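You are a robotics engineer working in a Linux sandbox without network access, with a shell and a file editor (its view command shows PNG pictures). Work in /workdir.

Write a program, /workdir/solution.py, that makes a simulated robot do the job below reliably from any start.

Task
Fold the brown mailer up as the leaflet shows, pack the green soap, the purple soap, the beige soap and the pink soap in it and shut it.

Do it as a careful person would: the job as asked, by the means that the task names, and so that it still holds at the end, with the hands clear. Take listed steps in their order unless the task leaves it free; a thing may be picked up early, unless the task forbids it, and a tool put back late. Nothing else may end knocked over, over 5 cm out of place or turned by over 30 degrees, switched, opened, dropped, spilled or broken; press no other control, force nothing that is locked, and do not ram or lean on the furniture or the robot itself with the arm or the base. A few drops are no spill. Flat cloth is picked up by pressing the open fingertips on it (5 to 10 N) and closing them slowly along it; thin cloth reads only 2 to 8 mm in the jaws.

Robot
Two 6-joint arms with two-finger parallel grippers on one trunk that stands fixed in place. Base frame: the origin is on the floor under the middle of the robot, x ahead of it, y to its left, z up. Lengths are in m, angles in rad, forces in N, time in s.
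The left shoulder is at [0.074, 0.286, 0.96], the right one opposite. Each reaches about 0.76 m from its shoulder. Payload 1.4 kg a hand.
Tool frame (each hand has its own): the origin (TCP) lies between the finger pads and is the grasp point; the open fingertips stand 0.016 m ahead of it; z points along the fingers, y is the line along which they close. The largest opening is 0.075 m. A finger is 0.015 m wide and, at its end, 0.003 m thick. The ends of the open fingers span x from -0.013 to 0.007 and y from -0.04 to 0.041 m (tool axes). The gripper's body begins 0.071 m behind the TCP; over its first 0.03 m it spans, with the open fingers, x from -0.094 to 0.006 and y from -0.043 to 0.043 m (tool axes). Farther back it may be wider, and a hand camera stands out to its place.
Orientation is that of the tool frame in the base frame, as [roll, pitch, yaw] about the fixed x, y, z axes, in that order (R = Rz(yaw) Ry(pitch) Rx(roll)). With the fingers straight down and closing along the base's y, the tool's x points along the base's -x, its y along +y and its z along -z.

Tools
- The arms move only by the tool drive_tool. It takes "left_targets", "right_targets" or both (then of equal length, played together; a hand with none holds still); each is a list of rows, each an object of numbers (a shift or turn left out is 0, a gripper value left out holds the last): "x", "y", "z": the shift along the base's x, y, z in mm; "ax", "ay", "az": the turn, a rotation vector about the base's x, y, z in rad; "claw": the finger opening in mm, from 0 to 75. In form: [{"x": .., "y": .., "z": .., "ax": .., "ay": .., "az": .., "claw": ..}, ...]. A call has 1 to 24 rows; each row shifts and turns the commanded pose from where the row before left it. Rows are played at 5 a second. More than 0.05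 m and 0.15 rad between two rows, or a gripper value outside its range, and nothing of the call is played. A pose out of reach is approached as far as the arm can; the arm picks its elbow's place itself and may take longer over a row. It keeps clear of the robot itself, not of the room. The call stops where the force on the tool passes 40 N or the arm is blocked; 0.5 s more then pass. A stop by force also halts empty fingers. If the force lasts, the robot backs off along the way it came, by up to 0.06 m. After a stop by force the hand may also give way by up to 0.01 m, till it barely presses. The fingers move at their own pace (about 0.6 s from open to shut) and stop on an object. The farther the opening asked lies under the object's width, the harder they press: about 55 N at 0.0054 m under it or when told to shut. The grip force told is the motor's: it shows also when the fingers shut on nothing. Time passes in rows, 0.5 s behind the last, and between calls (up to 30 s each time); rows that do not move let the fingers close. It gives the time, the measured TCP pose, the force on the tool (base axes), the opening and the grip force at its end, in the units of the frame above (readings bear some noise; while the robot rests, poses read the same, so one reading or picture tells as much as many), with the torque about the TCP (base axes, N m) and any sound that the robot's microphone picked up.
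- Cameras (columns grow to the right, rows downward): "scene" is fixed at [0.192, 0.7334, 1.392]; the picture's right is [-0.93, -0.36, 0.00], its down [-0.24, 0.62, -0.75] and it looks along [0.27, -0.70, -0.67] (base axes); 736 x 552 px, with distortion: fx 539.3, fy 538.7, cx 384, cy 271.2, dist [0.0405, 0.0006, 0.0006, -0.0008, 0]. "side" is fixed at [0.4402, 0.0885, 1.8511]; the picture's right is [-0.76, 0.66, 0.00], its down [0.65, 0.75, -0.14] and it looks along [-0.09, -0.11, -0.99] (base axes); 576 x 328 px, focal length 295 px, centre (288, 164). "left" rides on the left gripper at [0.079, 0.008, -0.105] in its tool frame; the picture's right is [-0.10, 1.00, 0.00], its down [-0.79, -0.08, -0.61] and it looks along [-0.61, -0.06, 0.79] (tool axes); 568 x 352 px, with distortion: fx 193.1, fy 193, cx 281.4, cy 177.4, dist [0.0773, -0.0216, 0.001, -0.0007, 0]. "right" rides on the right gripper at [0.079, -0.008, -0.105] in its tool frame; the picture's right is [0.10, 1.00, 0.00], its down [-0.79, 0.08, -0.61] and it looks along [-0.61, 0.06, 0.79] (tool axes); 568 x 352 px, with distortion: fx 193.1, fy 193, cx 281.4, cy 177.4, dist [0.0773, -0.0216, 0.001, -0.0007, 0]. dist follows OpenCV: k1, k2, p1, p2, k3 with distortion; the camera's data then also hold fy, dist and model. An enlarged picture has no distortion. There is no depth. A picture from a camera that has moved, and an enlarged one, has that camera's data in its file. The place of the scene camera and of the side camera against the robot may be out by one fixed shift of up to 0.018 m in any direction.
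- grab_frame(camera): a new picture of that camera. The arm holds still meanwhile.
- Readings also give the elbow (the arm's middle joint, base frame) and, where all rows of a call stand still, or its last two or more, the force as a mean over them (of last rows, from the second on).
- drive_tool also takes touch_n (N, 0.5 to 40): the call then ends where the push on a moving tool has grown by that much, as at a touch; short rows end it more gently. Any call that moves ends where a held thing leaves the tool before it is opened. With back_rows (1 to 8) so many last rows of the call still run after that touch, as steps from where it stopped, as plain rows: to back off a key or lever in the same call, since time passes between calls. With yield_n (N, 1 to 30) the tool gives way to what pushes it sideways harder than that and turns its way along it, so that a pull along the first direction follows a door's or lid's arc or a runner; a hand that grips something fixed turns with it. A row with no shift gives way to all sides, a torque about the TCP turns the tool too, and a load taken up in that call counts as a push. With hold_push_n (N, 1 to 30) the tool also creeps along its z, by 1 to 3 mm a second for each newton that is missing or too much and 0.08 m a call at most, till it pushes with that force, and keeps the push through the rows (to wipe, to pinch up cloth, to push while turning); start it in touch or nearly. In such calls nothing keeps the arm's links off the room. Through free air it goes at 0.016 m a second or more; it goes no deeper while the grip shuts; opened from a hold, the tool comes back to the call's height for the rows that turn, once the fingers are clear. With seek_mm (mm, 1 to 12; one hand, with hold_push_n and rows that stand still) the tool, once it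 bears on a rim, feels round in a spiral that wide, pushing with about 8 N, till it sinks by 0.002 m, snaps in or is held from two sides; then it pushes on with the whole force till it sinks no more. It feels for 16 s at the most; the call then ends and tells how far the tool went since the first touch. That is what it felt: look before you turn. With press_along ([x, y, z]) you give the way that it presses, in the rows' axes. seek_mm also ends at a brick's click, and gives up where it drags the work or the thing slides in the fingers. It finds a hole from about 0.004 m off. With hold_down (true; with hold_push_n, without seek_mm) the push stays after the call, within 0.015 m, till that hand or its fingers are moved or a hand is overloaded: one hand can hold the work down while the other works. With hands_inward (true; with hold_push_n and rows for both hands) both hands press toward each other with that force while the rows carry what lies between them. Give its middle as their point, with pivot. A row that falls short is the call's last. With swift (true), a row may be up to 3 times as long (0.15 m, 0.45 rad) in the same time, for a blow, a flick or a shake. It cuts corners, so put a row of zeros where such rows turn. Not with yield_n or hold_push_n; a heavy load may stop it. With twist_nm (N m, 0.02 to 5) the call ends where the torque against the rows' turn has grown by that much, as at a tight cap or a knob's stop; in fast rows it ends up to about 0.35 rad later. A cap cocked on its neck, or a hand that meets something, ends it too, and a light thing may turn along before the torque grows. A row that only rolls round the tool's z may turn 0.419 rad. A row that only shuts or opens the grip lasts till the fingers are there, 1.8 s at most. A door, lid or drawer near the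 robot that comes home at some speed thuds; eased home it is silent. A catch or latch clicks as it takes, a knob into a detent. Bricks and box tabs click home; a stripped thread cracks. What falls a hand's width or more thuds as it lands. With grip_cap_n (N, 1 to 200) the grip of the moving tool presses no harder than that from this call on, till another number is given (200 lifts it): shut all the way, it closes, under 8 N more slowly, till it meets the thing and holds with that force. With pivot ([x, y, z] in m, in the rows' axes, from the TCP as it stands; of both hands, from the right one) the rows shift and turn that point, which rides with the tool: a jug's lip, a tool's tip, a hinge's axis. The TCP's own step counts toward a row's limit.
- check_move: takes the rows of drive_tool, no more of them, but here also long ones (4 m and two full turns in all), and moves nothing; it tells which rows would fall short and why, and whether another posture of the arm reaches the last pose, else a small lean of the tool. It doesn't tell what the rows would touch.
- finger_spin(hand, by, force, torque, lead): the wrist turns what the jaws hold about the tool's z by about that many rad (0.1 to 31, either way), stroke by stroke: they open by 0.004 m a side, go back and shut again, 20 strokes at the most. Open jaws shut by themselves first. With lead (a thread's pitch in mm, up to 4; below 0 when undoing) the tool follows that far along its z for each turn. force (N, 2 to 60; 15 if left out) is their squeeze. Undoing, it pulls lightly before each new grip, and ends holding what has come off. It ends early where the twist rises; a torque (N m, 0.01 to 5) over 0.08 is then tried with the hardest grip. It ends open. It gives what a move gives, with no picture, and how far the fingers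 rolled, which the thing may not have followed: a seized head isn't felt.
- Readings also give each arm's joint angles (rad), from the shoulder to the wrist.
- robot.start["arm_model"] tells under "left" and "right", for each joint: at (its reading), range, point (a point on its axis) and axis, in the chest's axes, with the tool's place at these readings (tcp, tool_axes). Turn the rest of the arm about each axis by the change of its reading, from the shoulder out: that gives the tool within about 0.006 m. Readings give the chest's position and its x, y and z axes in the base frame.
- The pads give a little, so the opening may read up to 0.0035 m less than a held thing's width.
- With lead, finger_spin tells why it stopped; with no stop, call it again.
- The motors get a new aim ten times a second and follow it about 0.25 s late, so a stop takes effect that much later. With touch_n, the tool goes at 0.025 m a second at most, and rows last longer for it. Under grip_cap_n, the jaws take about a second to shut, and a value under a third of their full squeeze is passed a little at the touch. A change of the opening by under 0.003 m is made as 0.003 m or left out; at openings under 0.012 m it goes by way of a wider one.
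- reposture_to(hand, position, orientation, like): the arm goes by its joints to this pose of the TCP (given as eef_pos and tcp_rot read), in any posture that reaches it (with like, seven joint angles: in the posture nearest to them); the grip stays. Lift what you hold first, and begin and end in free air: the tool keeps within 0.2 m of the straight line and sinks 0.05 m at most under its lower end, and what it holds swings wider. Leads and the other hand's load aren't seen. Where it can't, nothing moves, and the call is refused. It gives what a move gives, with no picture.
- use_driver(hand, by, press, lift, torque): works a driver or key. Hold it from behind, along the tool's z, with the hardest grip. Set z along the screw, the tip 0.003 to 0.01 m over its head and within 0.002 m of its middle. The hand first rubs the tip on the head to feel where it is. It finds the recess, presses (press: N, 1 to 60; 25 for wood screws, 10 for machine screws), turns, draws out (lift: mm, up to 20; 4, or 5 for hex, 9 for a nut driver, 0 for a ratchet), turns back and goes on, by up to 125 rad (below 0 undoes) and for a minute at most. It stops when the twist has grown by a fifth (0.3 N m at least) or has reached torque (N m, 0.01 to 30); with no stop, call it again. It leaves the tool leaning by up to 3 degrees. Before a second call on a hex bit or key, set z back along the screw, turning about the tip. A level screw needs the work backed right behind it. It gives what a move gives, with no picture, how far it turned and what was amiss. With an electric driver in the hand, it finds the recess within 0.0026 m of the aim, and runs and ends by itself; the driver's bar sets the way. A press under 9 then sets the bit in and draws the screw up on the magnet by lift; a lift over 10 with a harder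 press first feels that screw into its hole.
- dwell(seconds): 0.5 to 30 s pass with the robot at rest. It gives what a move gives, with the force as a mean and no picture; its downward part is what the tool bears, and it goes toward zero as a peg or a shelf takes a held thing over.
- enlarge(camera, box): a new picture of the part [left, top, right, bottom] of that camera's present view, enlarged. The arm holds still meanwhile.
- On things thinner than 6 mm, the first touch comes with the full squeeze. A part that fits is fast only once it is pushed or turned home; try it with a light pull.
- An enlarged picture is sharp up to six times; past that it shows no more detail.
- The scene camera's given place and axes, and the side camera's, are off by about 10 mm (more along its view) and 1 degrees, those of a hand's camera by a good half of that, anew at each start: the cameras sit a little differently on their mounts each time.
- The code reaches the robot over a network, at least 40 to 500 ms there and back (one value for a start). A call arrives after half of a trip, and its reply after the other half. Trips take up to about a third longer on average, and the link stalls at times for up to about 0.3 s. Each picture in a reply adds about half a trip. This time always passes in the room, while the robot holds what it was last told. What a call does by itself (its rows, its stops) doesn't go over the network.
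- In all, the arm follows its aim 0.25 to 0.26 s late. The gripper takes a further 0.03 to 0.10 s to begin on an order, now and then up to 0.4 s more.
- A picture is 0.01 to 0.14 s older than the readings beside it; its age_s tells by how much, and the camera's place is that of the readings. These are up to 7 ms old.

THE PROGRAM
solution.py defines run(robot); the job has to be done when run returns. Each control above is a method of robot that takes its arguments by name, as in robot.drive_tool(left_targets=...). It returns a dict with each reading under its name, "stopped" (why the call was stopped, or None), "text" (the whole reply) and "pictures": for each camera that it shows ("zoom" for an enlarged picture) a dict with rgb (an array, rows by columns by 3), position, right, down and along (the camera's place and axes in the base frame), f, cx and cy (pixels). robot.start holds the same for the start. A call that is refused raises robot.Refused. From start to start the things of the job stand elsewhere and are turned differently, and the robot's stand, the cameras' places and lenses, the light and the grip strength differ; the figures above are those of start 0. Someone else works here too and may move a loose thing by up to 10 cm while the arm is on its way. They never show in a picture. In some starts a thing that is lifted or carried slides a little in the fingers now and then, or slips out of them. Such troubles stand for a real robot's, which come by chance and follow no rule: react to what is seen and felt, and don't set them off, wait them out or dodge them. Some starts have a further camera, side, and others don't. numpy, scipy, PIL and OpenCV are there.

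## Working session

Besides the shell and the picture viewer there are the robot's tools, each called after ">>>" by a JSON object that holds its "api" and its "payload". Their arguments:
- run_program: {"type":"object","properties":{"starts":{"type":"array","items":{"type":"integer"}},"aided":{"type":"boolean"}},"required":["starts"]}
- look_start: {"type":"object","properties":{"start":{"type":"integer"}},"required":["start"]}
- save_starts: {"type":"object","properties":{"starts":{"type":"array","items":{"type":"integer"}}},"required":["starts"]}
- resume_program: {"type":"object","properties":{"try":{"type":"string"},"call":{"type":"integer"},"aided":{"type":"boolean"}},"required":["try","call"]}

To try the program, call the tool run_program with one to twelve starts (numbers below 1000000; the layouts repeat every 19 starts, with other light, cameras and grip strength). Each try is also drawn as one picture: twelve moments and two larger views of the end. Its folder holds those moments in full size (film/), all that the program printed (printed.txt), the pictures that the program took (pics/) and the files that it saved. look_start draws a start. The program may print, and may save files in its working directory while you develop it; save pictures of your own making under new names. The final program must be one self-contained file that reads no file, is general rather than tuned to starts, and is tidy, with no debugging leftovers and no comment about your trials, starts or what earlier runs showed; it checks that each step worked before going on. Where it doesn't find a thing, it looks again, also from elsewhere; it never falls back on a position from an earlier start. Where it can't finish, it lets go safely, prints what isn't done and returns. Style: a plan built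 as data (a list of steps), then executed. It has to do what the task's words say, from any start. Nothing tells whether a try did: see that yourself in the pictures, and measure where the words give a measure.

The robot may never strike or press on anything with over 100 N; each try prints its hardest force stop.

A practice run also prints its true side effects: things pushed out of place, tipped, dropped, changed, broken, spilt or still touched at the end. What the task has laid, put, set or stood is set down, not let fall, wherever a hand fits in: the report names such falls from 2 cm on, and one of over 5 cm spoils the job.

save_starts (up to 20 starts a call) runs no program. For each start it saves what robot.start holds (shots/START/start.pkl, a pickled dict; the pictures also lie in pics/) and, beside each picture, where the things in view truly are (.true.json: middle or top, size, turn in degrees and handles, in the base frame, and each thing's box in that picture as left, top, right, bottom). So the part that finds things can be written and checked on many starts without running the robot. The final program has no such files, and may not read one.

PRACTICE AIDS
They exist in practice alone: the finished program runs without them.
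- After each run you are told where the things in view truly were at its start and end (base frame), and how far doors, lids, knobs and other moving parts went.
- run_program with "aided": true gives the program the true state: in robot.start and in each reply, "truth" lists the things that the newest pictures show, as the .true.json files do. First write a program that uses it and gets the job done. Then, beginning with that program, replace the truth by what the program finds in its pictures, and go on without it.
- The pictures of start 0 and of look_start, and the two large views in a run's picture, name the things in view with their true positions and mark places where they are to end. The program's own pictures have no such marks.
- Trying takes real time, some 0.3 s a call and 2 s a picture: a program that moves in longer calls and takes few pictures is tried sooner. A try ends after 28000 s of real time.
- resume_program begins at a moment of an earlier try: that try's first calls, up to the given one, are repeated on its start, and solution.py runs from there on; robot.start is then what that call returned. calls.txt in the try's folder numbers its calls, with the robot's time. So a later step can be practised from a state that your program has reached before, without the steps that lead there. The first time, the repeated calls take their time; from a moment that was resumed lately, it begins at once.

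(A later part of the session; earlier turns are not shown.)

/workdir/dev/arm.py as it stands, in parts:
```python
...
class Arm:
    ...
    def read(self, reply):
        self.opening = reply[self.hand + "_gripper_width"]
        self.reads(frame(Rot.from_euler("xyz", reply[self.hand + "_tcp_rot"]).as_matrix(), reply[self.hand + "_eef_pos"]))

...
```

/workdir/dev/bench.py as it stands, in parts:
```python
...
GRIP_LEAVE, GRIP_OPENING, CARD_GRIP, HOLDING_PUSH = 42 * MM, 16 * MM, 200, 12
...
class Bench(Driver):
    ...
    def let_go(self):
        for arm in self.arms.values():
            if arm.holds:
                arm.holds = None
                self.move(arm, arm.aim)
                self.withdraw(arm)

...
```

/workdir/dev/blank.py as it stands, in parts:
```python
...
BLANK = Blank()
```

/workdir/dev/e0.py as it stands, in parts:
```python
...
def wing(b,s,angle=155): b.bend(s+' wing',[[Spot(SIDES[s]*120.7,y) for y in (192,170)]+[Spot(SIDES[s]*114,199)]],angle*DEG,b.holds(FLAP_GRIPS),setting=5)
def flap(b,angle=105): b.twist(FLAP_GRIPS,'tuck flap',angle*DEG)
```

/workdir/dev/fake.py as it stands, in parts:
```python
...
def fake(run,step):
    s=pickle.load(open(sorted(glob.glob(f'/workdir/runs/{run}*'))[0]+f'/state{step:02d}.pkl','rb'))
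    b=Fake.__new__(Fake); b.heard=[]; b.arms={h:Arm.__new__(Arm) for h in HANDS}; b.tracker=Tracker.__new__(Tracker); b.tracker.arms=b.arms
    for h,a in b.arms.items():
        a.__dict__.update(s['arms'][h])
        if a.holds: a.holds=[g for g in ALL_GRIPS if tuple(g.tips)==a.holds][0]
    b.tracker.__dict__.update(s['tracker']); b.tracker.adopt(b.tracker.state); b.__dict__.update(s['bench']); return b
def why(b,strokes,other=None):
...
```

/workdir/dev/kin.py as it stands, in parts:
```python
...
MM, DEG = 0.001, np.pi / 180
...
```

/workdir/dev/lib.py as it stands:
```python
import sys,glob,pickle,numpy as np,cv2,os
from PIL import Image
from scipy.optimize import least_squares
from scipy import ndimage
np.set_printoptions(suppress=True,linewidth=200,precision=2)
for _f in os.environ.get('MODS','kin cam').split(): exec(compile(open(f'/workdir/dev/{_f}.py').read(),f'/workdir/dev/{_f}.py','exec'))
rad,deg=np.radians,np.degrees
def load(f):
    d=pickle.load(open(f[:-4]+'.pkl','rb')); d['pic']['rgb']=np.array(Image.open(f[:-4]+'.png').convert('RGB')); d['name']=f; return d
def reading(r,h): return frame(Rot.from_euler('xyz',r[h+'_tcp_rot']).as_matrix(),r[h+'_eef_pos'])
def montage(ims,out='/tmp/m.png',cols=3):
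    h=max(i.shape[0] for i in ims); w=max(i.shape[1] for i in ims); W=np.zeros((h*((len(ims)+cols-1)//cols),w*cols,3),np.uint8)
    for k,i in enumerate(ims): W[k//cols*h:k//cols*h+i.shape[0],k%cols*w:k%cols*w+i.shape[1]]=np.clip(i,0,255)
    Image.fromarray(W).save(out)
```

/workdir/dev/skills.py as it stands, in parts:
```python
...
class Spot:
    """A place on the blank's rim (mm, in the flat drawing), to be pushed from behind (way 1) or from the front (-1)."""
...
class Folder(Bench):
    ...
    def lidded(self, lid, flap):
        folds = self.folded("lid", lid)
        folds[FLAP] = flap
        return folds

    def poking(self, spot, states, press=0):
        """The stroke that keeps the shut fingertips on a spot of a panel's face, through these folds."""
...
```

```bash
cd /workdir && cat dev/blank.py dev/body.py dev/debug.py
```

```text
# ---------------------------------------------------------------- the mailer

HALF_CARD = 1 * MM
SIDES = {"right": 1, "left": -1}
ENDS = {"back": 1, "front": -1}
SLOT = [(79.1, 17.8), (83.3, 17.8), (83.3, 41.5), (79.1, 41.5)]


def mirrored(half):
    """A panel's outline from its half at x > 0."""
    return half + [(-x, y) for x, y in half[::-1]]


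def cut_panels():
    """The flat blank in mm, x to its right, y to its lid: name -> (parent, crease point, outward way, outline)."""
    arc = np.linspace(0, np.pi / 2, 6)
    notch = [(11 * np.cos(a), -108.3 + 11 * np.sin(a)) for a in arc[:-1]]
    corner = [(49.8 + 23 * np.cos(a), 241.6 + 23 * np.sin(a)) for a in arc]
    panels = {
        "base": (None, None, None, mirrored([(87.1, -56.2), (87.1, 56.2)])),
        "front wall": ("base", (0, -56.2), (0, -1), mirrored([(84, -56.2), (84, -108.3)] + notch)),
        "back wall": ("base", (0, 56.2), (0, 1), mirrored([(84, 56.2), (84, 108.3)])),
        "lid": ("back wall", (0, 108.3), (0, 1), mirrored([(76.8, 108.3), (76.8, 217.6)])),
        "tuck flap": ("lid", (0, 217.6), (0, 1), mirrored([(72.8, 217.6)] + corner)),
    }
    ear = [(84, 58.8), (132, 58.8), (136, 62.8), (136, 90.8), (112, 104.8), (84, 106.3)]
    wing = [(76.8, 110.8), (84, 112.3), (91, 115.7), (98, 122.1), (105.8, 131.5), (113.7, 144.4), (120.7, 157.3),
            (120.7, 196.8), (76.8, 212.1)]
    inner = [(145.5, 53.6), (195.3, 50.5), (195.3, 40.5), (197.7, 38.5), (197.7, 21), (195.3, 19)]
    for side, s in SIDES.items():
        def add(name, parent, half, both=False, end=1):
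            points = half + [(x, -y) for x, y in half[::-1]] if both else half
            panels[f"{side} {name}"] = (parent, (s * half[0][0], 0), (s, 0), [(s * x, end * y) for x, y in points])
        for end, e in ENDS.items():
            add(f"{end} ear", f"{end} wall", ear, end=e)
        add("outer wall", "base", [(87.1, 57), (139.5, 57)], True)
        add("wall top", f"{side} outer wall", [(139.5, 54), (145.5, 53.6)], True)
        add("inner wall", f"{side} wall top", inner, True)
        add("wing", "lid", wing)
    return panels


class Blank:
    """The blank's shape: its panels and creases, with points on the panels' rims and faces."""

    def __init__(self):
        panels = cut_panels()
        self.names = list(panels)
        self.index = {name: i for i, name in enumerate(self.names)}
        self.parent = [self.index.get(p[0]) for p in panels.values()]
        self.crease = np.array([[*(p[1] or (0, 0)), 0] for p in panels.values()]) * MM
        self.outward = np.array([[*(p[2] or (1, 0)), 0] for p in panels.values()], float)
        self.axis = np.cross(self.outward, EZ)
        self.carries = np.eye(len(panels), dtype=bool)
        for i, parent in list(enumerate(self.parent))[1:]:
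            self.carries[:, i] |= self.carries[:, parent]
        self.outline = [np.array([[x, y, 0] for x, y in p[3]]) * MM for p in panels.values()]
        slots = [np.array([[s * x, e * y, 0] for x, y in SLOT]) * MM for s in (1, -1) for e in (1, -1)]
        self.map = np.full((1200, 1200), -1, np.int16)
        rim = []
        for i, outline in list(enumerate(self.outline)) + [(-1, slot) for slot in slots]:
            cv2.fillPoly(self.map, [np.round((outline[:, :2] * 2000 + 600) * 16).astype(np.int32)], i, shift=4)
            after = np.roll(outline, -1, 0)
            turn = np.sign(np.cross(outline, after)[:, 2].sum() * (i + 0.5))
            for a, b in zip(outline, after):
                count = int(norm(b - a) / (4 * MM) + 0.3)
                rim += [(a + (k + 0.5) / count * (b - a), np.cross(unit(b - a), EZ) * turn, max(i, 0)) for k in range(count)]
        self.points, self.normals, self.owner = map(np.array, zip(*rim))
        self.beyond = self.panel_at(self.points + self.normals * 0.9 * MM)
        self.hinged = np.array([np.sum((self.owner == i) & (self.beyond == p)) * 4 * MM + 1e-9 for i, p in enumerate(self.parent)])
        grid = np.stack(np.meshgrid(np.arange(-200, 201, 8), np.arange(-108, 270, 8), [0]), -1).reshape(-1, 3) * MM
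        self.face = grid[self.panel_at(grid) >= 0]
        self.skin = np.vstack([self.points, self.face])
        self.skin_owner = np.r_[self.owner, self.panel_at(self.face)]

    def panel_at(self, flat):
        cell = np.clip(np.round(flat[..., :2] * 2000 + 600), 0, 1199).astype(int)
        return self.map[cell[..., 1], cell[..., 0]]

    def frames(self, pose, angles):
        """For each panel, the motion from the flat drawing to its place."""
        out = [pose]
        for i in range(1, len(self.names)):
            out.append(out[self.parent[i]] @ about(self.crease[i], self.axis[i], angles[i]))
        return np.array(out)

    def hinges(self, frames):
        """A point on each crease, and each crease's direction."""
        return turned(frames[:, :3, :3], self.crease) + frames[:, :3, 3], turned(frames[:, :3, :3], self.axis)

    def cloud(self, frames):
        T = frames[self.skin_owner]
        return turned(T[:, :3, :3], self.skin) + T[:, :3, 3]

    def hits(self, frames, eye, points):
        """For each panel and each ray from eye through a point: how far it goes to meet the panel (1: the point)."""
        R, p = frames[:, :3, :3], frames[:, :3, 3]
        start = np.einsum("ki,kij->kj", eye - p, R)[:, None]
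        ways = (points - eye) @ R
        far = -start[..., 2] / np.where(np.abs(ways[..., 2]) < 1e-9, 1e-9, ways[..., 2])
        met = self.panel_at(start + far[..., None] * ways) == np.arange(len(frames))[:, None]
        return np.where(met & (far > 0), far, np.inf)


BLANK = Blank()


# ---------------------------------------------------------------- the room that an arm takes up

GRID_START, GRID_END, CELL = np.array([-140, 0, -250]), np.array([160, 120, 62]), 2
PAD_Z, PAD_THICKNESS = np.array([-48, -12, 19]), np.array([22.5, 7.45, 1.97])
BALL = np.array([[x, y, z] for x in (-1, 0, 1) for y in (-1, 0, 1) for z in (-1, 0, 1) if x or y or z], float)
LINK_RADIUS = 0.048


class Shape:
    """The hand at one opening (mm), as a grid of distances and as points on its skin."""

    def __init__(self, opening):
        x, y, z = np.ogrid[tuple(slice(a, b, CELL) for a, b in zip(GRID_START, GRID_END))]
        half, deep = opening / 2, (x >= -94) & (x <= 6)
        solid = ((x <= 6) & (x >= -5 - 0.92 * (16 - z)) & (z <= 16) & (z >= -56) & (y >= half - 1)
                 & (y <= half + np.interp(z, PAD_Z, PAD_THICKNESS)))
        solid |= deep & (z >= -80) & (z <= -48) & (y <= half + 33)
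        solid |= deep & (z >= -94) & (z <= -70) & (y <= 44)
        solid |= (np.hypot(x + 44, y) <= 30) & (z <= -90) & (z >= -200)
        solid |= (x >= -94) & (x <= 80) & (np.hypot(y, z + 116) <= 18)
        solid |= np.hypot(np.hypot(x - 87, y - 6), z + 120) <= 26
        gap = np.minimum(ndimage.distance_transform_edt(~solid) * CELL, 40) * MM
        wanted = np.clip(np.hypot(np.hypot(x, y - half), z - 16), 20, 80) * 0.1 * MM
        self.gap, self.share = gap.astype(np.float16), (gap / wanted).astype(np.float16)
        self.share[gap >= 40 * MM] = 5
        cells = np.argwhere(solid & ~ndimage.binary_erosion(solid))
        skin = (cells * CELL + GRID_START) * MM
        skin = np.vstack([skin, skin * [1, -1, 1]])
        self.skin = thinned(skin, 10 * MM)
        self.hull = thinned(skin[ConvexHull(skin).vertices], 4 * MM)
        self.hull_wanted = wanted[tuple(self.cells(self.hull).T)]
        self.behind_tips = self.hull[:, 2] < 0

    @staticmethod
    def cells(points):
        p = points * np.float32(1 / MM / CELL)
        p[..., 1] = np.abs(p[..., 1])
        return np.clip(p + np.float32(0.5 - GRID_START / CELL), 0, (GRID_END - GRID_START) // CELL - 1).astype(np.int16)


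@functools.cache
def shape_at(opening):
    return Shape(opening)


def shape(opening):
    return shape_at(4 * round(opening / MM / 4))


def thinned(points, cell):
    return points[np.unique(np.round(points / cell), axis=0, return_index=True)[1]]


def link_balls(hand, q):
    """The middles of balls that cover the arm from its elbow to its wrist."""
    _, p, ways = chain(hand, q)
    elbow, wrist, last = p[..., 2, :], p[..., 3, :], p[..., 4, :]
    along = [elbow + t * (wrist - elbow) for t in np.linspace(0, 1, 6)]
    motor = [wrist + t * (last - wrist) + ahead * ways[..., 4, :] for t, ahead in ((0.3, 0.04), (0.8, 0.06), (1, 0))]
    return np.stack(along + motor, -2)


def trunk_gap(p):
    bar = np.hypot(np.maximum(p[..., 0] - 0.15, 0), np.maximum(p[..., 2] - 0.855, 0))
    column = np.hypot(p[..., 0] - 0.06, np.abs(p[..., 1]) - 0.3) - 0.065
    return np.minimum(np.minimum(bar, column), p[..., 0] - 0.06)


def clearance(arm, poses, opening, cloud, working=True, floor=TABLE):
    """How clear the arm is of the cloud, the table and the trunk at each pose: in m or, for a working hand,
    as a multiple of a margin that dwindles toward the fingertips."""
    hand = shape(opening)
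    grid, wanted, margin = (hand.share, hand.hull_wanted, 8 * MM) if working else (hand.gap, 1, 1)
    hull = apply(poses, hand.hull)
    height = np.where(hand.behind_tips | (not working), hull[..., 2] - floor, 1)
    least = (np.minimum(height, trunk_gap(hull)) / wanted).min(1)
    balls = link_balls(arm.hand, arm.solve(poses))
    links = np.hstack([cKDTree(cloud).query(balls, distance_upper_bound=0.1)[0], trunk_gap(balls[:, -3:]) + 0.01])
    least = np.minimum(least, (links.min(1) - LINK_RADIUS) / margin)
    for i in range(0, len(poses), 64):
        some = poses[i:i + 64]
        middle = some[:, :3, 3].mean(0)
        near = cloud[norm(cloud - middle) < 0.27 + norm(some[:, :3, 3] - middle).max()]
        cells = hand.cells(apply(inv(some).astype(np.float32), near))
        least[i:i + 64] = np.minimum(least[i:i + 64], grid[cells[..., 0], cells[..., 1], cells[..., 2]].min(1, initial=5))
    return least


def arm_cloud(arm, poses, openings):
    """Points on the arm's skin at these poses."""
    balls = link_balls(arm.hand, arm.solve(poses))[..., None, :] + LINK_RADIUS * unit(BALL)
    hands = [apply(pose, shape(opening).skin) for pose, opening in zip(poses, np.broadcast_to(openings, len(poses)))]
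    return thinned(np.vstack([*hands, balls.reshape(-1, 3)]), 10 * MM)


def route(arm, goal, opening, things, other):
    """Poses that take the hand to the goal through free air, found on a lazily checked road map."""
    def between(a, b):
        return np.linspace(a, b, 2 + int(norm((a - b) * reach) / 0.012))

    def gaps(qs):
        at = arm.placed(qs)
        return np.minimum(clearance(arm, at, opening, things, False), 0.7 * clearance(arm, at, opening, other, False, 0))

    reach = np.array([0.45, 0.45, 0.4, 0.26, 0.19, 0.11])
    ends = np.array([arm.solve(arm.aim), arm.solve(goal)])
    at_ends = gaps(ends)
    random = np.random.default_rng(0)
    mixed = np.clip(random.uniform(-0.5, 1.5, (400, 1)) + random.normal(0, 0.15, (400, 6)), 0, 1)
    poses = arm.placed(ends[0] + mixed * (ends[1] - ends[0]))
    nodes = arm.solve(shifted(poses, (random.normal(0, 0.06, (400, 3)) + 0.1 * EZ) * random.uniform(0.2, 1.4, (400, 1))))
    nodes = nodes[leeway(nodes) > 0.05]
    nodes = np.vstack([ends, nodes[gaps(nodes) > 0.022][:120]])
    cost = norm((nodes[:, None] - nodes) * reach) + 0.03
    checked = set()
    for _ in range(400):
        far, came = dijkstra(cost, indices=1, return_predecessors=True)
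        if far[0] > 50:
            break
        way = [0]
        while way[-1] != 1:
            way.append(came[way[-1]])
        for a, b in (leg for leg in zip(way, way[1:]) if leg not in checked):
            qs = between(nodes[a], nodes[b])
            allowed = (0.8 * at_ends - MM + 0.08 * norm((qs[:, None] - ends) * reach)).min(1)
            if np.any(gaps(qs) < np.minimum(allowed, 0.022)):
                cost[a, b] = cost[b, a] = 100
                break
            checked.add((a, b))
        else:
            return list(arm.placed(np.vstack([between(nodes[a], nodes[b])[1:] for a, b in zip(way, way[1:])])))
    raise Trouble(f"no free way for the {arm.hand} hand")


# ================================================================ DEV ONLY
import pickle, base64, zlib, time, traceback, copy
from PIL import Image
np.set_printoptions(suppress=True, linewidth=200, precision=1)
class DBG: calls = 0; truth = {}; pics = 0; time = 0; verbose = 1; folds = {}; place = None; cams = {}; grip = {}
def short(n): return ''.join(w[0] for w in n.split()) + {'wall top': 'T', 'wing': 'g', 'lid': 'id'}.get(n.split(' ', 1)[-1], '')
_call = Driver.call
def call(self, tool, **kw):
    r = _call(self, tool, **kw); DBG.calls += 1; DBG.time = r.get('time', DBG.time)
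    for t in r.get('truth') or []:
        DBG.truth[t['name']] = t
    DBG.fresh = {t['name'][13:].replace('lid wing', 'wing'): t['now'] for t in r.get('truth') or [] if 'now' in t}
    for k, v in r.items():
        if tool != 'check_move' and ((k == 'stopped' and v) or any(w in k for w in ('reach', 'sound', 'hear', 'short', 'micro'))): print(f'   !! c{DBG.calls} {k}: {str(v)[:110]}')
    DBG.reply = r; DBG.grip.update({h: r[h + '_grasp_force'] for h in HANDS if h + '_grasp_force' in r})
    if r.get('stopped'): print('   ', [(h[0], apply(a.pose(), TIP) / MM, r[h + '_ft_force']) for h, a in self.arms.items()])
    for h, a in self.arms.items():
        if tool == 'drive_tool' and h + '_targets' in kw and norm(r[h + '_ft_force']) > 27: print(f'   ! c{DBG.calls} {h} ft', r[h + '_ft_force'], 'mine', a.effort(), 'q', a.q, 'tau', (a.order - a.q) * STIFFNESS)
    return r
Driver.call = call
def snapshot(b):
    t = b.tracker
    return copy.deepcopy(dict(arms={h: dict(a.__dict__, holds=a.holds and tuple(a.holds.tips)) for h, a in b.arms.items()}, tracker={k: v for k, v in t.__dict__.items() if k != 'arms'}))
def restore(b, s):
    for h, a in b.arms.items():
        a.__dict__.update(copy.deepcopy(s['arms'][h]))
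        if a.holds: a.holds = [g for g in ALL_GRIPS if tuple(g.tips) == a.holds][0]
    b.tracker.__dict__.update(copy.deepcopy(s['tracker'])); b.tracker.adopt(b.tracker.state)
_shoot = Bench.shoot
def shoot(self, arm):
    v = _shoot(self, arm); DBG.pics += 1; r = DBG.reply
    name = f'c{DBG.calls:04d}_{arm.hand}'
    pickle.dump(dict(pic={k: x for k, x in r['pictures'][arm.hand].items() if k != 'rgb'}, rgb=cv2.imencode('.png', r['pictures'][arm.hand]['rgb'])[1], hand=arm.hand, state=snapshot(self), truth=r.get('truth'), r={k: x for k, x in r.items() if k not in ('pictures', 'truth')}), open(name + '.pkl', 'wb'))
    return v
Bench.shoot = shoot
def folds_text(b):
    o = ''
    for i, n in enumerate(BLANK.names):
        a, t = b.tracker.folds[i] / DEG, DBG.fresh.get(n)
        if i and (abs(a - DBG.folds.get(n, (0, 0))[0]) > 1.5 or (t is not None and abs(t - DBG.folds.get(n, (0, 0))[1]) > 1.5)):
            o += f' {short(n)}={a:.0f}~{b.tracker.spread(n) / DEG:.0f}' + (f'({t:.0f})' if t is not None else ''); DBG.folds[n] = (a, t if t is not None else a)
    m = DBG.truth.get('brown mailer')
    if m:
        p = (round(m['centre'][0] * 1e3), round(m['centre'][1] * 1e3), round(m['centre'][2] * 1e3), round(m['yaw']), m['tilt'])
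        if p != DBG.place: o += f' M{p} est{b.tracker.place * [1e3, 1e3, 1 / DEG]}'
        DBG.place = p
    return o
_update = Tracker.update
def update(self, arm, view, *a, **k):
    if a and a[0] != ({},): pickle.dump(a[0], open(f'g{DBG.calls:04d}.pkl', 'wb'))
    p0 = apply(inv(self.box()) @ arm.pose(), TIP); q = _update(self, arm, view, *a, **k); p1 = apply(inv(self.box()) @ arm.pose(), TIP)
    if DBG.verbose: print(f'  c{DBG.calls} look {arm.hand[0]} {q.share():.2f}/{int(q.seen.sum())} d{norm(p1 - p0) / MM:.1f} tip{p1 / MM} F{self.box()[:3, :3].T @ arm.effort()}' + folds_text(DBG.bench))
    return q
Tracker.update = update
def describe(b, c):
    R = b.tracker.box()[:3, :3].T @ c.poses()[0][:3, :3]
    return f'{c.arm.hand[0]} s{c.score:.1f} z{np.round(R[:, 2] * 10).astype(int)} x{np.round(R[:, 0] * 10).astype(int)}'
_arrive = Bench.arrive
def arrive(self, c, *a, **k):
    if DBG.verbose: print(f'  c{DBG.calls} arrive', describe(self, c))
    return _arrive(self, c, *a, **k)
Bench.arrive = arrive
def probe(b, arm, tag=''):
    b.shoot(arm); T = inv(b.tracker.box()) @ arm.pose()
    print(f'  c{DBG.calls} probe {tag} tip{apply(T, TIP) / MM} z{T[:3, 2] * 10} w{arm.opening / MM:.1f} g{DBG.grip.get(arm.hand, 0):.0f} F{b.tracker.box()[:3, :3].T @ arm.effort()}' + folds_text(b))
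Bench.probe = probe
def zoom(b, tag, cam='scene', half=0.16, p=None):
    if cam not in DBG.cams: DBG.cams[cam] = b.call('grab_frame', camera=cam)['pictures'][cam]
    c = DBG.cams[cam]; d = (b.tracker.box()[:3, 3] + [0, 0, 0.05] if p is None else p) - c['position']; z = d @ c['along']
    u = c['cx'] + c['f'] * d @ c['right'] / z; v = c['cy'] + c['f'] * d @ c['down'] / z; H, W = c['rgb'].shape[:2]; h = half * c['f'] / z; w = h * W / H
    r = b.call('enlarge', camera=cam, box=[int(max(0, u - w)), int(max(0, v - h)), int(min(W, u + w)), int(min(H, v + h))])
    Image.fromarray(r['pictures']['zoom']['rgb']).save(f'z{DBG.calls:04d}_{tag}.png'); print(f'  c{DBG.calls} zoom {tag}' + folds_text(b))
def save_state(b, k):
    s = snapshot(b)
    s['bench'] = {n: v for n, v in b.__dict__.items() if n not in ('robot', 'arms', 'tracker', 'holder')}
    s['calls'] = DBG.calls; s['step'] = k
    pickle.dump(s, open(f'state{k:02d}.pkl', 'wb'))
def run(robot):
    if STATE:
        b = BENCH.__new__(BENCH); b.robot = robot; b.heard = []; b.arms = {h: Arm.__new__(Arm) for h in HANDS}; b.tracker = Tracker.__new__(Tracker); b.tracker.arms = b.arms
    else: b = BENCH(robot)
    DBG.bench = b; first = 0; t0 = time.time(); DBG.fresh = {}
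    for t in robot.start.get('truth') or []: DBG.truth[t['name']] = t
    if STATE:
        s = pickle.loads(zlib.decompress(base64.b64decode(STATE))); restore(b, s); b.__dict__.update(s['bench']); first = s['step']; DBG.calls = s['calls']
    for k, step in list(enumerate(STEPS))[first:]:
        save_state(b, k); print(f'== {k} c{DBG.calls} t{DBG.time:.0f} real{time.time() - t0:.0f} cpu{time.process_time():.0f}', step[0].__name__, *[x for x in step[1:] if not isinstance(x, list)])
        try: step[0](b, *step[1:])
        except Exception:
            print('\n'.join(l[:130] for l in traceback.format_exc().splitlines() if l.strip()[:1] not in '~^')[-700:]); break
    else: save_state(b, len(STEPS))
    print(f'== end c{DBG.calls} t{DBG.time:.0f} real{time.time() - t0:.0f}')
```

```bash
cd /workdir && cat dev/kin.py dev/cam.py dev/track.py
```

```text
import functools
from typing import Callable, NamedTuple

import cv2
import numpy as np
from scipy import ndimage
from scipy.optimize import least_squares
from scipy.sparse.csgraph import dijkstra
from scipy.spatial import ConvexHull, cKDTree
from scipy.spatial.transform import Rotation as Rot

MM, DEG = 0.001, np.pi / 180
TABLE = 0.74
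HANDS = ("left", "right")
OTHER = {"left": "right", "right": "left"}
EX, EY, EZ = np.eye(3)


class Trouble(Exception):
    """A step can't be done as things stand."""


# ---------------------------------------------------------------- geometry

def rot(vector):
    return Rot.from_rotvec(vector).as_matrix()


def rotvec(matrix):
    return Rot.from_matrix(matrix).as_rotvec()


def norm(v):
    return np.linalg.norm(v, axis=-1)


def unit(v):
    v = np.asarray(v, float)
    return v / np.maximum(norm(v), 1e-12)[..., None]


def wrapped(angle, period=2 * np.pi):
    return (angle + period / 2) % period - period / 2


def frame(R=np.eye(3), p=(0, 0, 0)):
    R, p = np.asarray(R), np.asarray(p)
    T = np.zeros(np.broadcast_shapes(R.shape[:-2], p.shape[:-1]) + (4, 4))
    T[..., :3, :3], T[..., :3, 3], T[..., 3, 3] = R, p, 1
    return T


def turned(R, v):
    return (R @ np.asarray(v, float)[..., None])[..., 0]


def inv(T):
    back = np.swapaxes(T[..., :3, :3], -1, -2)
    return frame(back, -turned(back, T[..., :3, 3]))


def apply(T, points):
    """The points (one, or rows of them) moved by each of the motions T."""
    points = np.asarray(points, T.dtype)
    shift = T[..., :3, 3] if points.ndim == 1 else T[..., None, :3, 3]
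    return points @ np.swapaxes(T[..., :3, :3], -1, -2) + shift


def about(point, axis, angle):
    """The motion that turns by angle about the line through point along axis."""
    R = rot(np.asarray(axis, float) * angle)
    return frame(R, point - R @ point)


def shifted(T, d):
    return frame(T[..., :3, :3], T[..., :3, 3] + d)


def blend(A, B, t):
    return frame(rot(t * rotvec(B[:3, :3] @ A[:3, :3].T)) @ A[:3, :3], A[:3, 3] + t * (B[:3, 3] - A[:3, 3]))


def axes(z, x):
    """Tool axes with the fingers along z and the camera side as near to x as can be."""
    z = unit(z)
    x = unit(np.asarray(x, float) - np.dot(x, z) * z)
    return np.column_stack([x, np.cross(z, x), z])


def on_table(x, y, yaw, z=TABLE + MM):
    return frame(rot(EZ * yaw), (x, y, z))


def yaw_of(T):
    return np.arctan2(T[1, 0], T[0, 0])


# ---------------------------------------------------------------- the arms

SHOULDER = {"left": np.array([0.06, 0.3, 0.96]), "right": np.array([0.06, -0.3, 0.96])}
UPPER, FORE, FORE_BEND = 0.264, np.hypot(0.245, 0.06), np.arctan2(0.06, 0.245)
LIMITS = np.array([[-2.58, 2.58], [-1.536, 2.059], [0.035, 3.054], [-1.536, 1.536], [-1.536, 1.536], [-2.059, 2.059]])
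TIP = np.array([0, 0, 0.016])


def joints(hand, T):
    """Joint angles (elbow up) for tool poses T; out of reach, the elbow is straight."""
    x, z = T[..., :3, 0], T[..., :3, 2]
    w = T[..., :3, 3] - 0.044 * x - 0.1663 * z - SHOULDER[hand]
    q1 = np.arctan2(w[..., 1], w[..., 0])
    c, s = np.cos(q1), np.sin(q1)
    zr, zt = z[..., 0] * c + z[..., 1] * s, z[..., 1] * c - z[..., 0] * s
    xr, xt = x[..., 0] * c + x[..., 1] * s, x[..., 1] * c - x[..., 0] * s
    pitch, q5 = np.arctan2(-zr, -z[..., 2]), np.arcsin(np.clip(zt, -1, 1))
    r = np.hypot(w[..., 0], w[..., 1]) + 0.074 * np.sin(pitch) - 0.02
    h = w[..., 2] + 0.074 * np.cos(pitch)
    bend = np.arccos(np.clip((r * r + h * h - UPPER ** 2 - FORE ** 2) / (2 * UPPER * FORE), -1, 1))
    q2 = np.arctan2(r, h) - np.arctan2(FORE * np.sin(bend), UPPER + FORE * np.cos(bend))
    q3 = bend + FORE_BEND
    q6 = np.arctan2(xt / np.maximum(np.cos(q5), 1e-9), x[..., 2] * np.sin(pitch) - xr * np.cos(pitch))
    return np.stack([q1, q2, q3, pitch + np.pi - q2 - q3, q5, q6], -1)


def leeway(q):
    """The least angle by which a joint stays off its stop, or the elbow off being stretched."""
    return np.minimum(np.minimum(q - LIMITS[:, 0], LIMITS[:, 1] - q).min(-1), 0.5 * (q[..., 2] - FORE_BEND - 0.25))


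def chain(hand, q):
    """Tool poses for joint angles q, with a point on each joint's axis and those axes."""
    a1, a2, a3, a4, a5, a6 = np.moveaxis(np.asarray(q)[..., None], -2, 0)
    out, side = np.cos(a1) * EX + np.sin(a1) * EY, np.cos(a1) * EY - np.sin(a1) * EX

    def way(angle):
        return np.sin(angle) * out + np.cos(angle) * EZ
    p1 = SHOULDER[hand] + 0 * out
    p2 = p1 + 0.02 * out
    p3 = p2 + UPPER * way(a2)
    p4 = p3 + FORE * way(a2 + a3 - FORE_BEND)
    down, ahead = way(a2 + a3 + a4), way(a2 + a3 + a4 - np.pi / 2)
    p5 = p4 + 0.074 * down
    z, y = np.cos(a5) * down + np.sin(a5) * side, np.cos(a5) * side - np.sin(a5) * down
    x, y = np.sin(a6) * y - np.cos(a6) * ahead, np.cos(a6) * y + np.sin(a6) * ahead
    T = frame(np.stack([x, y, z], -1), p5 + 0.044 * x + 0.1663 * z)
    return T, np.stack([p1, p2, p3, p4, p5, p5], -2), np.stack([EZ + 0 * out, side, side, side, ahead, z], -2)


def torques(hand, q, force):
    """The joint torques with which the fingertips push with this force."""
    T, points, ways = chain(hand, q)
    return turned(np.cross(ways, apply(T, TIP)[..., None, :] - points), force)


def weight(hand, q):
    """The torques that the arm's own weight puts on its joints."""
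    T, p, ways = chain(hand, q)
    parts = [((p[1] + p[2]) / 2, 1.4, 2), ((p[2] + p[3]) / 2, 1.0, 3), (p[3], 0.4, 3), (p[4], 0.35, 4),
             (apply(T, [-0.035, 0, -0.1]), 0.8, 6)]
    return sum((np.cross(at - p, -9.81 * mass * EZ) * ways).sum(1) * (np.arange(6) < borne_by) for at, mass, borne_by in parts)


# ---------------------------------------------------------------- pictures

class View:
    """A picture with its lens and the pose (camera to base) that came with it."""

    def __init__(self, picture):
        self.rgb = np.asarray(picture["rgb"])[..., :3].astype(np.float32)
        self.size = np.array(self.rgb.shape[1::-1])
        self.focal = np.array([picture["f"], picture.get("fy", picture["f"])])
        self.centre = np.array([picture["cx"], picture["cy"]])
        self.dist = np.asarray(picture.get("dist", np.zeros(5)), float)
        turn = Rot.from_matrix(np.column_stack([picture[k] for k in ("right", "down", "along")])).as_matrix()
        self.pose = frame(turn, picture["position"])

    def pixels(self, p):
        """Pixels of points given in the camera's axes; those that it can't see land far outside."""
        k1, k2, p1, p2, k3 = self.dist
        depth = np.maximum(p[..., 2], 1e-4)
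        x, y = p[..., 0] / depth, p[..., 1] / depth
        r2 = np.minimum(x * x + y * y, 3.2)
        gain = 1 + r2 * (k1 + r2 * (k2 + r2 * k3))
        u = x * gain + 2 * p1 * x * y + p2 * (r2 + 2 * x * x)
        v = y * gain + 2 * p2 * x * y + p1 * (r2 + 2 * y * y)
        return np.clip(np.stack([u, v], -1), -20, 20) * self.focal + self.centre

    def project(self, points, pose=None):
        return self.pixels(apply(inv(self.pose if pose is None else pose), points))

    def rays(self, uv):
        """Directions in the camera's axes through these pixels."""
        K = np.array([[self.focal[0], 0, self.centre[0]], [0, self.focal[1], self.centre[1]], [0, 0, 1]])
        xy = cv2.undistortPoints(np.asarray(uv, float).reshape(-1, 1, 2), K, self.dist)[:, 0]
        return np.column_stack([xy, np.ones(len(xy))])

    def on_level(self, uv, z):
        """Where the rays through these pixels meet the level plane at height z."""
        ways = self.rays(uv) @ self.pose[:3, :3].T
        return self.pose[:3, 3] + ways * ((z - self.pose[2, 3]) / np.minimum(ways[:, 2:], -1e-6))

    def holds(self, uv, border=2):
        return np.all((uv >= border) & (uv <= self.size - 1 - border), -1)


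def sample(image, uv):
    uv = np.atleast_2d(uv).astype(np.float32)
    grid = uv if uv.ndim == 3 else uv[None]
    out = cv2.remap(image, grid[..., 0], grid[..., 1], cv2.INTER_LINEAR, borderMode=cv2.BORDER_REPLICATE)
    return out if uv.ndim == 3 else out[0]


def nudge(T, d):
    """T shifted by d[:3] and turned by d[3:] in its own axes."""
    return T @ frame(rot(d[3:6]), d[:3])


def peak(score, steps):
    """For each row of score, the place of its highest value between the steps, and that value."""
    i = np.clip(score.argmax(1), 1, score.shape[1] - 2)
    a, b, c = (np.take_along_axis(score, (i + k)[:, None], 1)[:, 0] for k in (-1, 0, 1))
    part = np.clip(0.5 * (a - c) / np.minimum(a - 2 * b + c, -1e-9), -1, 1)
    return steps[i] + part * (steps[1] - steps[0]), b


# ---------------------------------------------------------------- finding the cameras, the hands and the mailer

def edge_search(image, uv, normals, reach, blur, hidden=None, signed=True):
    """Along each normal, within reach pixels: where the image falls most steeply, and by how much."""
    most = np.ceil(np.max(reach)) + 1
    steps = np.arange(-most, most + 0.1, 0.5 if most < 10 else 1)
    grid = uv[:, None] + steps[:, None] * normals[:, None]
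    fall = -np.gradient(sample(cv2.GaussianBlur(image, (0, 0), blur), grid), steps, axis=1) * (blur + 0.6)
    fall = np.where(np.reshape(signed, (-1, 1)), fall, np.abs(fall))
    away = steps / np.reshape(reach, (-1, 1))
    fall *= np.where(np.abs(away) <= 1, 1 - 0.4 * away ** 2, 0)
    if hidden is not None:
        fall *= sample(hidden, grid) < 0.1
    return peak(fall, steps)


def picture_normals(view, camera, points, tangents, outward):
    """The points' pixels, and there the unit normals of their edges, on the outward side."""
    uv = view.project(points, camera)
    along = view.project(points + tangents * MM, camera) - uv
    normals = unit(along[:, ::-1] * [1, -1])
    return uv, normals * np.sign((normals * (view.project(points + outward * MM, camera) - uv)).sum(1))[:, None]


def find_mount(nominal, shots):
    """The hand camera's pose in its tool frame, from the fingers' outlines in pictures at several openings."""
    z = np.r_[np.linspace(-36, 10, 24), 15]
    is_tip = np.tile(z > 14, 2)
    side, z = np.repeat([1, -1], len(z)), np.tile(z, 2)
    thickness = np.interp(z, PAD_Z, PAD_THICKNESS) * np.where(is_tip, 0.5, 1)
    mount, spread = nominal, np.array([0.005, 0.005, 0.01, 0.008, 0.008, 0.008])
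    for reach in (22, 14, 8, 5, 4, 3, 3):
        seen = []
        for view, opening in shots:
            points = np.column_stack([6 + 0 * z, side * (opening / MM / 2 + thickness), z]) * MM
            slope = (np.interp(z + 1, PAD_Z, PAD_THICKNESS) - thickness) * side
            uv, normals = picture_normals(view, mount, points, np.column_stack([0 * z, slope, 1 + 0 * z]), side[:, None] * EY)
            normals[is_tip] = unit(uv[is_tip] - view.project(points[is_tip] - [0, 0, 2 * MM], mount))
            darkness = -np.minimum(view.rgb.max(2), 2 * np.median(view.rgb[-25:, 200:360].max(2)) + 60)
            offset, strength = edge_search(darkness, uv, normals, np.where(is_tip, 2 * reach, reach), 0.7)
            good = (strength > 6) & (~is_tip | (reach < 10))
            seen.append((view, points[good], (uv + offset[:, None] * normals)[good], normals[good] * (1 + is_tip[good, None])))

        def misfit(d):
            off = [((view.project(p, nudge(nominal, d)) - uv) * n).sum(1) / (0.12 * reach) for view, p, uv, n in seen]
            return np.concatenate(off + [d / spread])
        begin = np.r_[(inv(nominal) @ mount)[:3, 3], rotvec((inv(nominal) @ mount)[:3, :3])]
        fit = least_squares(misfit, begin, loss="soft_l1" if reach > 6 else "cauchy", x_scale=0.003)
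        mount = nudge(nominal, fit.x)
    return mount, np.sum(np.abs(fit.fun[:-6]) < 2.5) / len(z) / len(shots)


class Fit(NamedTuple):
    state: np.ndarray
    cov: np.ndarray
    seen: np.ndarray
    fitted: np.ndarray

    def share(self):
        return self.fitted.sum() / max(self.seen.sum(), 20)

    def worth(self):
        return self.fitted.sum() - 0.5 * self.seen.sum()


class Tracker:
    """A Kalman filter over the errors of both arms, the mailer's place and its folds, fed with the card's edges."""

    PLACE, FOLDS = slice(2 * ERRORS, 2 * ERRORS + 3), slice(2 * ERRORS + 3, None)

    def __init__(self, arms):
        self.arms = arms
        self.state = np.r_[ERROR_MEAN, ERROR_MEAN, np.zeros(3 + len(BLANK.names))]
        self.cov = np.diag(np.r_[ERROR_SPREAD, ERROR_SPREAD, 0.02, 0.02, 0.06, np.zeros(len(BLANK.names))] ** 2)
        self.slots = {hand: np.arange(ERRORS) + i * ERRORS for i, hand in enumerate(HANDS)}
        self.last = {hand: arm.q for hand, arm in arms.items()}
        self.adopt(self.state)

    def adopt(self, state):
        self.state, self.place, self.folds = state, state[self.PLACE], state[self.FOLDS]
        for hand, arm in self.arms.items():
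            arm.errors = state[self.slots[hand][0]:self.slots[hand][-1] + 1]

    def box(self):
        return on_table(*self.place)

    def frames(self, folds=None):
        return BLANK.frames(self.box(), self.folds if folds is None else folds)

    def spreads(self, shift, turn, folds=()):
        spread = np.zeros(len(self.state))
        spread[self.PLACE] = shift, shift, turn
        for name in folds:
            spread[self.FOLDS][BLANK.index[name]] = folds[name]
        return np.diag(spread ** 2)

    def doubt(self, shift=0, turn=0, folds=()):
        """Allow for the mailer having slid and turned, and for folds (name -> spread) having changed."""
        self.cov = self.cov + self.spreads(shift, turn, folds)

    def spread(self, name):
        return np.sqrt(np.diag(self.cov)[self.FOLDS][BLANK.index[name]])

    def age(self, arm):
        """What was left over of an arm's error fades as its posture changes."""
        kept = np.exp(-0.05 - norm(arm.q - self.last[arm.hand]) / 0.6)
        slots, self.last[arm.hand] = self.slots[arm.hand][LEFTOVER], arm.q
        self.state[slots] *= kept
        self.cov[slots] *= kept
        self.cov[:, slots] *= kept
        self.cov[slots, slots] += (1 - kept ** 2) * ERROR_SPREAD[LEFTOVER] ** 2

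    def hidden(self, arm, view):
        """A mask of where the robot's hands, or the picture's border, may hide things."""
        mask, pose = np.zeros(view.rgb.shape[:2], np.float32), arm.pose()
        own, other = shape(arm.opening).skin, self.arms[OTHER[arm.hand]]
        points = np.vstack([apply(pose, own[own[:, 2] > -0.095]), arm_cloud(other, other.pose()[None], other.opening)])
        local = apply(inv(pose @ arm.mount), points)
        for uv, depth in zip(view.pixels(local), local[:, 2]):
            if depth > 0.02:
                cv2.circle(mask, (round(uv[0]), round(uv[1])), round(2 + 0.008 * view.focal[0] / depth), 1, -1)
        mask[:3], mask[-3:], mask[:, :3], mask[:, -3:] = 1, 1, 1, 1
        return mask

    def edges(self, arm, view, hidden):
        """The card's edges that the camera should see: their pixels and normals, whether the room lies behind
        them, their panels, and how each moves along its normal with the state."""
        camera, frames = arm.pose() @ arm.mount, self.frames()
        eye, R, owner = camera[:3, 3], frames[BLANK.owner, :3, :3], BLANK.owner
        points, outward = turned(R, BLANK.points) + frames[owner, :3, 3], turned(R, BLANK.normals)
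        facing = (unit(eye - points) * R[:, :, 2]).sum(1)
        cut = BLANK.beyond < 0
        sideways = unit(np.cross(np.cross(outward, R[:, :, 2]), eye - points))
        sideways *= np.sign((sideways * outward).sum(1))[:, None]
        pixel = (norm(points - eye) / view.focal[0])[:, None]
        inside = points - sideways * pixel * 1.5
        points = points + HALF_CARD * np.where(cut[:, None], R[:, :, 2] * np.sign(facing)[:, None], sideways)
        uv, normals = picture_normals(view, camera, points, np.cross(outward, R[:, :, 2]), sideways)
        keep = view.holds(uv) & (sample(hidden, uv) < 0.1) & (np.abs(facing) > 0.08)
        near, beside = BLANK.hits(frames, eye, inside), BLANK.hits(frames, eye, points + sideways * (MM + 2.5 * pixel))
        keep &= (near.argmin(0) == owner) & np.isfinite(near.min(0))
        free, behind = np.isinf(beside.min(0)), beside.argmin(0)
        apart = (beside.min(0) - 1) * norm(points - eye)
        level = np.abs((frames[behind, :3, 2] * R[:, :, 2]).sum(1)) > 0.9
        keep &= free | (cut & (apart > np.where(level, 0.02, 0.006)))
        points, uv, normals, owner = points[keep], uv[keep], normals[keep], owner[keep]
        slope = np.column_stack([((view.project(points + 1e-5 * e, camera) - uv) * normals).sum(1) / 1e-5 for e in np.eye(3)])
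        lines = np.hstack([slope, np.cross(points, slope)])
        H = np.zeros((len(points), len(self.state)))
        for slot, change in zip(self.slots[arm.hand], np.eye(ERRORS) * 1e-5):
            motion = arm.pose(arm.errors + change) @ arm.mount @ inv(camera)
            H[:, slot] = -lines @ np.r_[motion[:3, 3], rotvec(motion[:3, :3])] / 1e-5
        H[:, self.PLACE] = np.column_stack([slope[:, :2], lines @ np.r_[np.cross(frames[0, :3, 3], EZ), EZ]])
        hinges, ways = BLANK.hinges(frames)
        H[:, self.FOLDS] = lines @ np.hstack([np.cross(hinges, ways), ways]).T * BLANK.carries.T[owner]
        return uv, normals, free[keep], owner, H

    def fit(self, arm, view, hidden, prior, prior_cov):
        """The state that suits the picture, from this prior on, with the edges seen and those that fit, by panel."""
        self.adopt(prior)
        brown = view.rgb[..., 0] - view.rgb[..., 2]
        for most in (36, 24, 16, 10, 6, 4, 3, 3):
            uv, normals, free, owner, H = self.edges(arm, view, hidden)
            if len(uv) < 12:
                return Fit(prior, prior_cov, np.zeros(len(self.folds)), np.zeros(len(self.folds)))
            reach = np.minimum(most, 3 + 3 * np.sqrt(((H @ prior_cov) * H).sum(1)))
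            offset, strength = edge_search(brown, uv, normals, reach, 0.7 + most / 20, hidden, free)
            found, noise = strength > 3, 0.2 + reach / 8
            wanted, change = offset + H @ (self.state - prior), self.state - prior
            for slack in (3, 2, 1, 1):
                weights = found / (1 + ((wanted - H @ change) / noise / slack) ** 2) ** 2 / (3 * noise) ** 2
                cov = np.linalg.solve(np.eye(len(prior)) + prior_cov @ (H.T * weights) @ H, prior_cov)
                change = cov @ (H.T * weights) @ wanted
            self.adopt(prior + change)
        fits = found & (np.abs(wanted - H @ change) < 1.2)
        return Fit(self.state, (cov + cov.T) / 2, *(np.bincount(owner, w, len(self.folds)) for w in (None, fits)))

    def update(self, arm, view, guesses=({},)):
        """Take in a picture of that arm's camera, starting from each guess at the folds; gives the best fit."""
        self.age(arm)
        state, hidden, fits = self.state, self.hidden(arm, view), []
        for slid in (0, 1):
            for guess in guesses:
                prior, cov = state.copy(), self.cov + slid * self.spreads(8 * MM, 3 * DEG)
                for name, angle in guess.items():
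                    prior[self.FOLDS][BLANK.index[name]] = angle
                fits.append(self.fit(arm, view, hidden, prior, cov))
            best = max(fits, key=Fit.worth)
            if best.share() > 0.8:
                break
        self.adopt(best.state if best.share() > 0.5 else state)
        self.cov = best.cov if best.share() > 0.5 else self.cov
        return best
```

```bash
cd /workdir && cat > /tmp/d1.py <<'EOF'
exec(open('/workdir/dev/fake.py').read())
b=fake('052',5)
print(b.tracker.place, dict(zip(BLANK.names,np.round(b.tracker.folds/DEG))))
t=time.time()
wing(b,'right'); wing(b,'left'); flap(b,85)
print(time.time()-t, dict(zip(BLANK.names,np.round(b.tracker.folds/DEG))))
rest=b.tracker.folds.copy()
states = [rest] + [b.lidded(lid, max(flap, rest[FLAP])) for lid, flap in TUCK]
b.let_go()
why(b,[b.poking(Spot(x, 243), states) for x in (0, 25, -25)])
why(b,[b.poking(Spot(x, 120), states[2:], HOLDING_PUSH) for x in (0, 30, -30)])
pickle.dump(b,open('/tmp/b.pkl','wb')) if 0 else None
EOF
python3 /tmp/d1.py
```

```text
[ 0.4  0.1 -1.6] {'base': np.float64(-0.0), 'front wall': np.float64(85.0), 'back wall': np.float64(90.0), 'lid': np.float64(0.0), 'tuck flap': np.float64(0.0), 'right back ear': np.float64(90.0), 'right front ear': np.float64(90.0), 'right outer wall': np.float64(92.0), 'right wall top': np.float64(84.0), 'right inner wall': np.float64(96.0), 'right wing': np.float64(0.0), 'left back ear': np.float64(90.0), 'left front ear': np.float64(90.0), 'left outer wall': np.float64(90.0), 'left wall top': np.float64(90.0), 'left inner wall': np.float64(90.0), 'left wing': np.float64(0.0)}
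   l s2.7 z[ 5  0 -9] x[9 0 5] at[-40  57 182]
   r s4.2 z[-8  3 -5] x[ 6  2 -8] at[114  71 136]
   r s2.7 z[-7  0 -7] x[ 7  0 -7] at[ 40  57 182]
   l s4.0 z[ 5  5 -7] x[ 8 -5  3] at[-112   69  137]
   r s2.8 z[-7  0 -7] x[ 7  0 -7] at[  0  57 182]
4.270489692687988 {'base': np.float64(-0.0), 'front wall': np.float64(85.0), 'back wall': np.float64(90.0), 'lid': np.float64(0.0), 'tuck flap': np.float64(43.0), 'right back ear': np.float64(90.0), 'right front ear': np.float64(90.0), 'right outer wall': np.float64(92.0), 'right wall top': np.float64(84.0), 'right inner wall': np.float64(96.0), 'right wing': np.float64(83.0), 'left back ear': np.float64(90.0), 'left front ear': np.float64(90.0), 'left outer wall': np.float64(90.0), 'left wall top': np.float64(90.0), 'left inner wall': np.float64(90.0), 'left wing': np.float64(83.0)}
[  0. 243.] n288 | l reach43 +trunk29 clear170 best4.5 both23 [5.  4.6 5.  5.  5.  5.  5.  4.5] | r reach17 +trunk10 clear170 best4.5 both7 [5.  3.5 5.  5.  5.  4.5 4.5 4.1]
[ 25. 243.] n288 | l reach41 +trunk27 clear169 best4.6 both21 [5.  4.8 5.  5.  5.  4.9 4.  4. ] | r reach21 +trunk12 clear169 best4.6 both9 [5.  4.  5.  5.  5.  4.1 3.4 3.4]
[-25. 243.] n288 | l reach43 +trunk30 clear169 best4.6 both24 [5.  4.6 5.  5.  5.  5.  4.9 4.9] | r reach11 +trunk5 clear169 best4.6 both3 [5.  3.5 5.  5.  5.  4.5 4.5 3.5]
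[  0. 120.] n600 | l reach24 +trunk24 clear536 best5.0 both21 [5.  5.  5.  4.9 5.  5. ] | r reach0 +trunk0 clear503 best5.0 both0
[ 30. 120.] n600 | l reach16 +trunk16 clear530 best5.0 both14 [5.  4.9 4.9 4.9 4.9 4.9] | r reach0 +trunk0 clear515 best5.0 both0
[-30. 120.] n600 | l reach37 +trunk37 clear538 best5.0 both33 [5. 5. 5. 5. 5. 5.] | r reach0 +trunk0 clear484 best5.0 both0
```

```bash
cd /workdir && ls runs/052_start11 | head -30; ls start0/pics shots/11/pics; cat shots/11/pics/*scene*.true.json | python3 -c "
import json,sys
d=json.load(sys.stdin)
for t in (d if isinstance(d,list) else d.get('things',d)): print(t)
" | cut -c1-420
```

```text
c0470_right.pkl
c0474_left.pkl
c0477_right.pkl
c0484_left.pkl
c0489_left.pkl
c0491_left.pkl
c0493_left.pkl
c0496_left.pkl
c0502_right.pkl
c0510_left.pkl
c0514_left.pkl
c0516_left.pkl
c0518_left.pkl
c0520_left.pkl
c0523_left.pkl
c0526_left.pkl
c0529_left.pkl
c0532_left.pkl
c0535_left.pkl
c0538_left.pkl
c0542_left.pkl
calls.txt
film
film.png
g0470.pkl
g0474.pkl
g0489.pkl
g0491.pkl
g0493.pkl
g0496.pkl
shots/11/pics:
000_left.json
000_left.png
000_left.true.json
000_right.json
000_right.png
000_right.true.json
000_scene.json
000_scene.png
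000_scene.true.json
000_side.json
000_side.png
000_side.true.json

start0/pics:
000_left.json
000_left.png
000_right.json
000_right.png
000_scene.json
000_scene.png
000_side.json
000_side.png
{'name': 'brown mailer', 'centre': [0.373, 0.154, 0.741], 'size': [0.174, 0.112, 0.002], 'yaw': -109.0, 'tilt': 0, 'foot_top_z': [0.74, 0.742], 'box': [405, 264, 527, 329]}
{'name': 'green soap', 'centre': [0.428, -0.239, 0.754], 'size': [0.052, 0.04, 0.02], 'yaw': 149.0, 'tilt': 0, 'foot_top_z': [0.744, 0.764], 'box': [205, 390, 247, 435]}
{'name': 'brown mailer inside', 'top': [0.377, 0.152, 0.742], 'size': [0.132, 0.086], 'yaw': -109.0}
{'name': 'purple soap', 'centre': [0.358, -0.204, 0.754], 'size': [0.052, 0.04, 0.02], 'yaw': 152.0, 'tilt': 0, 'foot_top_z': [0.744, 0.764], 'box': [219, 342, 256, 381]}
{'name': 'beige soap', 'centre': [0.396, -0.303, 0.754], 'size': [0.052, 0.04, 0.02], 'yaw': 155.0, 'tilt': 0, 'foot_top_z': [0.744, 0.764], 'box': [151, 389, 194, 432]}
{'name': 'pink soap', 'centre': [0.326, -0.269, 0.754], 'size': [0.052, 0.04, 0.02], 'yaw': 158.0, 'tilt': 0, 'foot_top_z': [0.744, 0.764], 'box': [169, 341, 206, 379]}
{'name': 'green soap tray', 'centre': [0.377, -0.254, 0.745], 'size': [0.17, 0.16, 0.01], 'yaw': 154.0, 'tilt': 0, 'foot_top_z': [0.74, 0.75], 'box': [133, 333, 274, 451]}
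{'name': 'brown mailer right front ear', 'centre': [0.261, 0.077, 0.741], 'handles': [[0.259, 0.057, 0.741]], 'moves': 'turns', 'axis': [-0.95, 0.32, 0.0], 'pivot': [0.267, 0.101, 0.741], 'now': -0.0, 'shut_open': [90.0, 0.0], 'box': [374, 247, 407, 271]}
{'name': 'brown mailer right wall top', 'centre': [0.327, 0.019, 0.741], 'moves': 'turns', 'axis': [-0.95, 0.32, 0.0], 'pivot': [0.328, 0.021, 0.741], 'now': 0.0, 'shut_open': [90.0, 0.0], 'box': [370, 274, 378, 330]}
{'name': 'brown mailer right inner wall', 'centre': [0.318, -0.008, 0.741], 'handles': [[0.312, -0.026, 0.741]], 'moves': 'turns', 'axis': [-0.95, 0.32, 0.0], 'pivot': [0.326, 0.016, 0.741], 'now': 0.0, 'shut_open': [90.0, 0.0], 'box': [338, 274, 375, 331]}
{'name': 'brown mailer right outer wall', 'centre': [0.337, 0.046, 0.741], 'moves': 'turns', 'axis': [-0.95, 0.32, 0.0], 'pivot': [0.345, 0.071, 0.741], 'now': -0.0, 'shut_open': [90.0, 0.0], 'box': [373, 270, 414, 331]}
{'name': 'brown mailer right back ear', 'centre': [0.415, 0.024, 0.741], 'handles': [[0.405, 0.007, 0.741]], 'moves': 'turns', 'axis': [-0.95, 0.32, 0.0], 'pivot': [0.425, 0.047, 0.741], 'now': 0.0, 'shut_open': [90.0, 0.0], 'box': [382, 329, 420, 358]}
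{'name': 'brown mailer front wall', 'centre': [0.295, 0.18, 0.741], 'moves': 'turns', 'axis': [0.32, 0.95, 0.0], 'pivot': [0.32, 0.172, 0.741], 'now': 0.0, 'shut_open': [90.0, 0.0], 'box': [404, 240, 510, 270]}
{'name': 'brown mailer back wall', 'centre': [0.451, 0.127, 0.741], 'moves': 'turns', 'axis': [-0.32, -0.95, 0.0], 'pivot': [0.426, 0.135, 0.741], 'now': -0.0, 'shut_open': [90.0, 0.0], 'box': [415, 320, 534, 359]}
{'name': 'brown mailer right lid wing', 'centre': [0.498, 0.009, 0.741], 'handles': [[0.505, -0.011, 0.741]], 'moves': 'turns', 'axis': [-0.95, 0.32, 0.0], 'pivot': [0.502, 0.028, 0.741], 'now': 0.0, 'shut_open': [90.0, 0.0], 'box': [397, 359, 434, 424]}
{'name': 'brown mailer left front ear', 'centre': [0.332, 0.283, 0.741], 'handles': [[0.342, 0.3, 0.741]], 'moves': 'turns', 'axis': [0.95, -0.32, 0.0], 'pivot': [0.322, 0.26, 0.741], 'now': -0.0, 'shut_open': [90.0, 0.0], 'box': [504, 241, 540, 263]}
```

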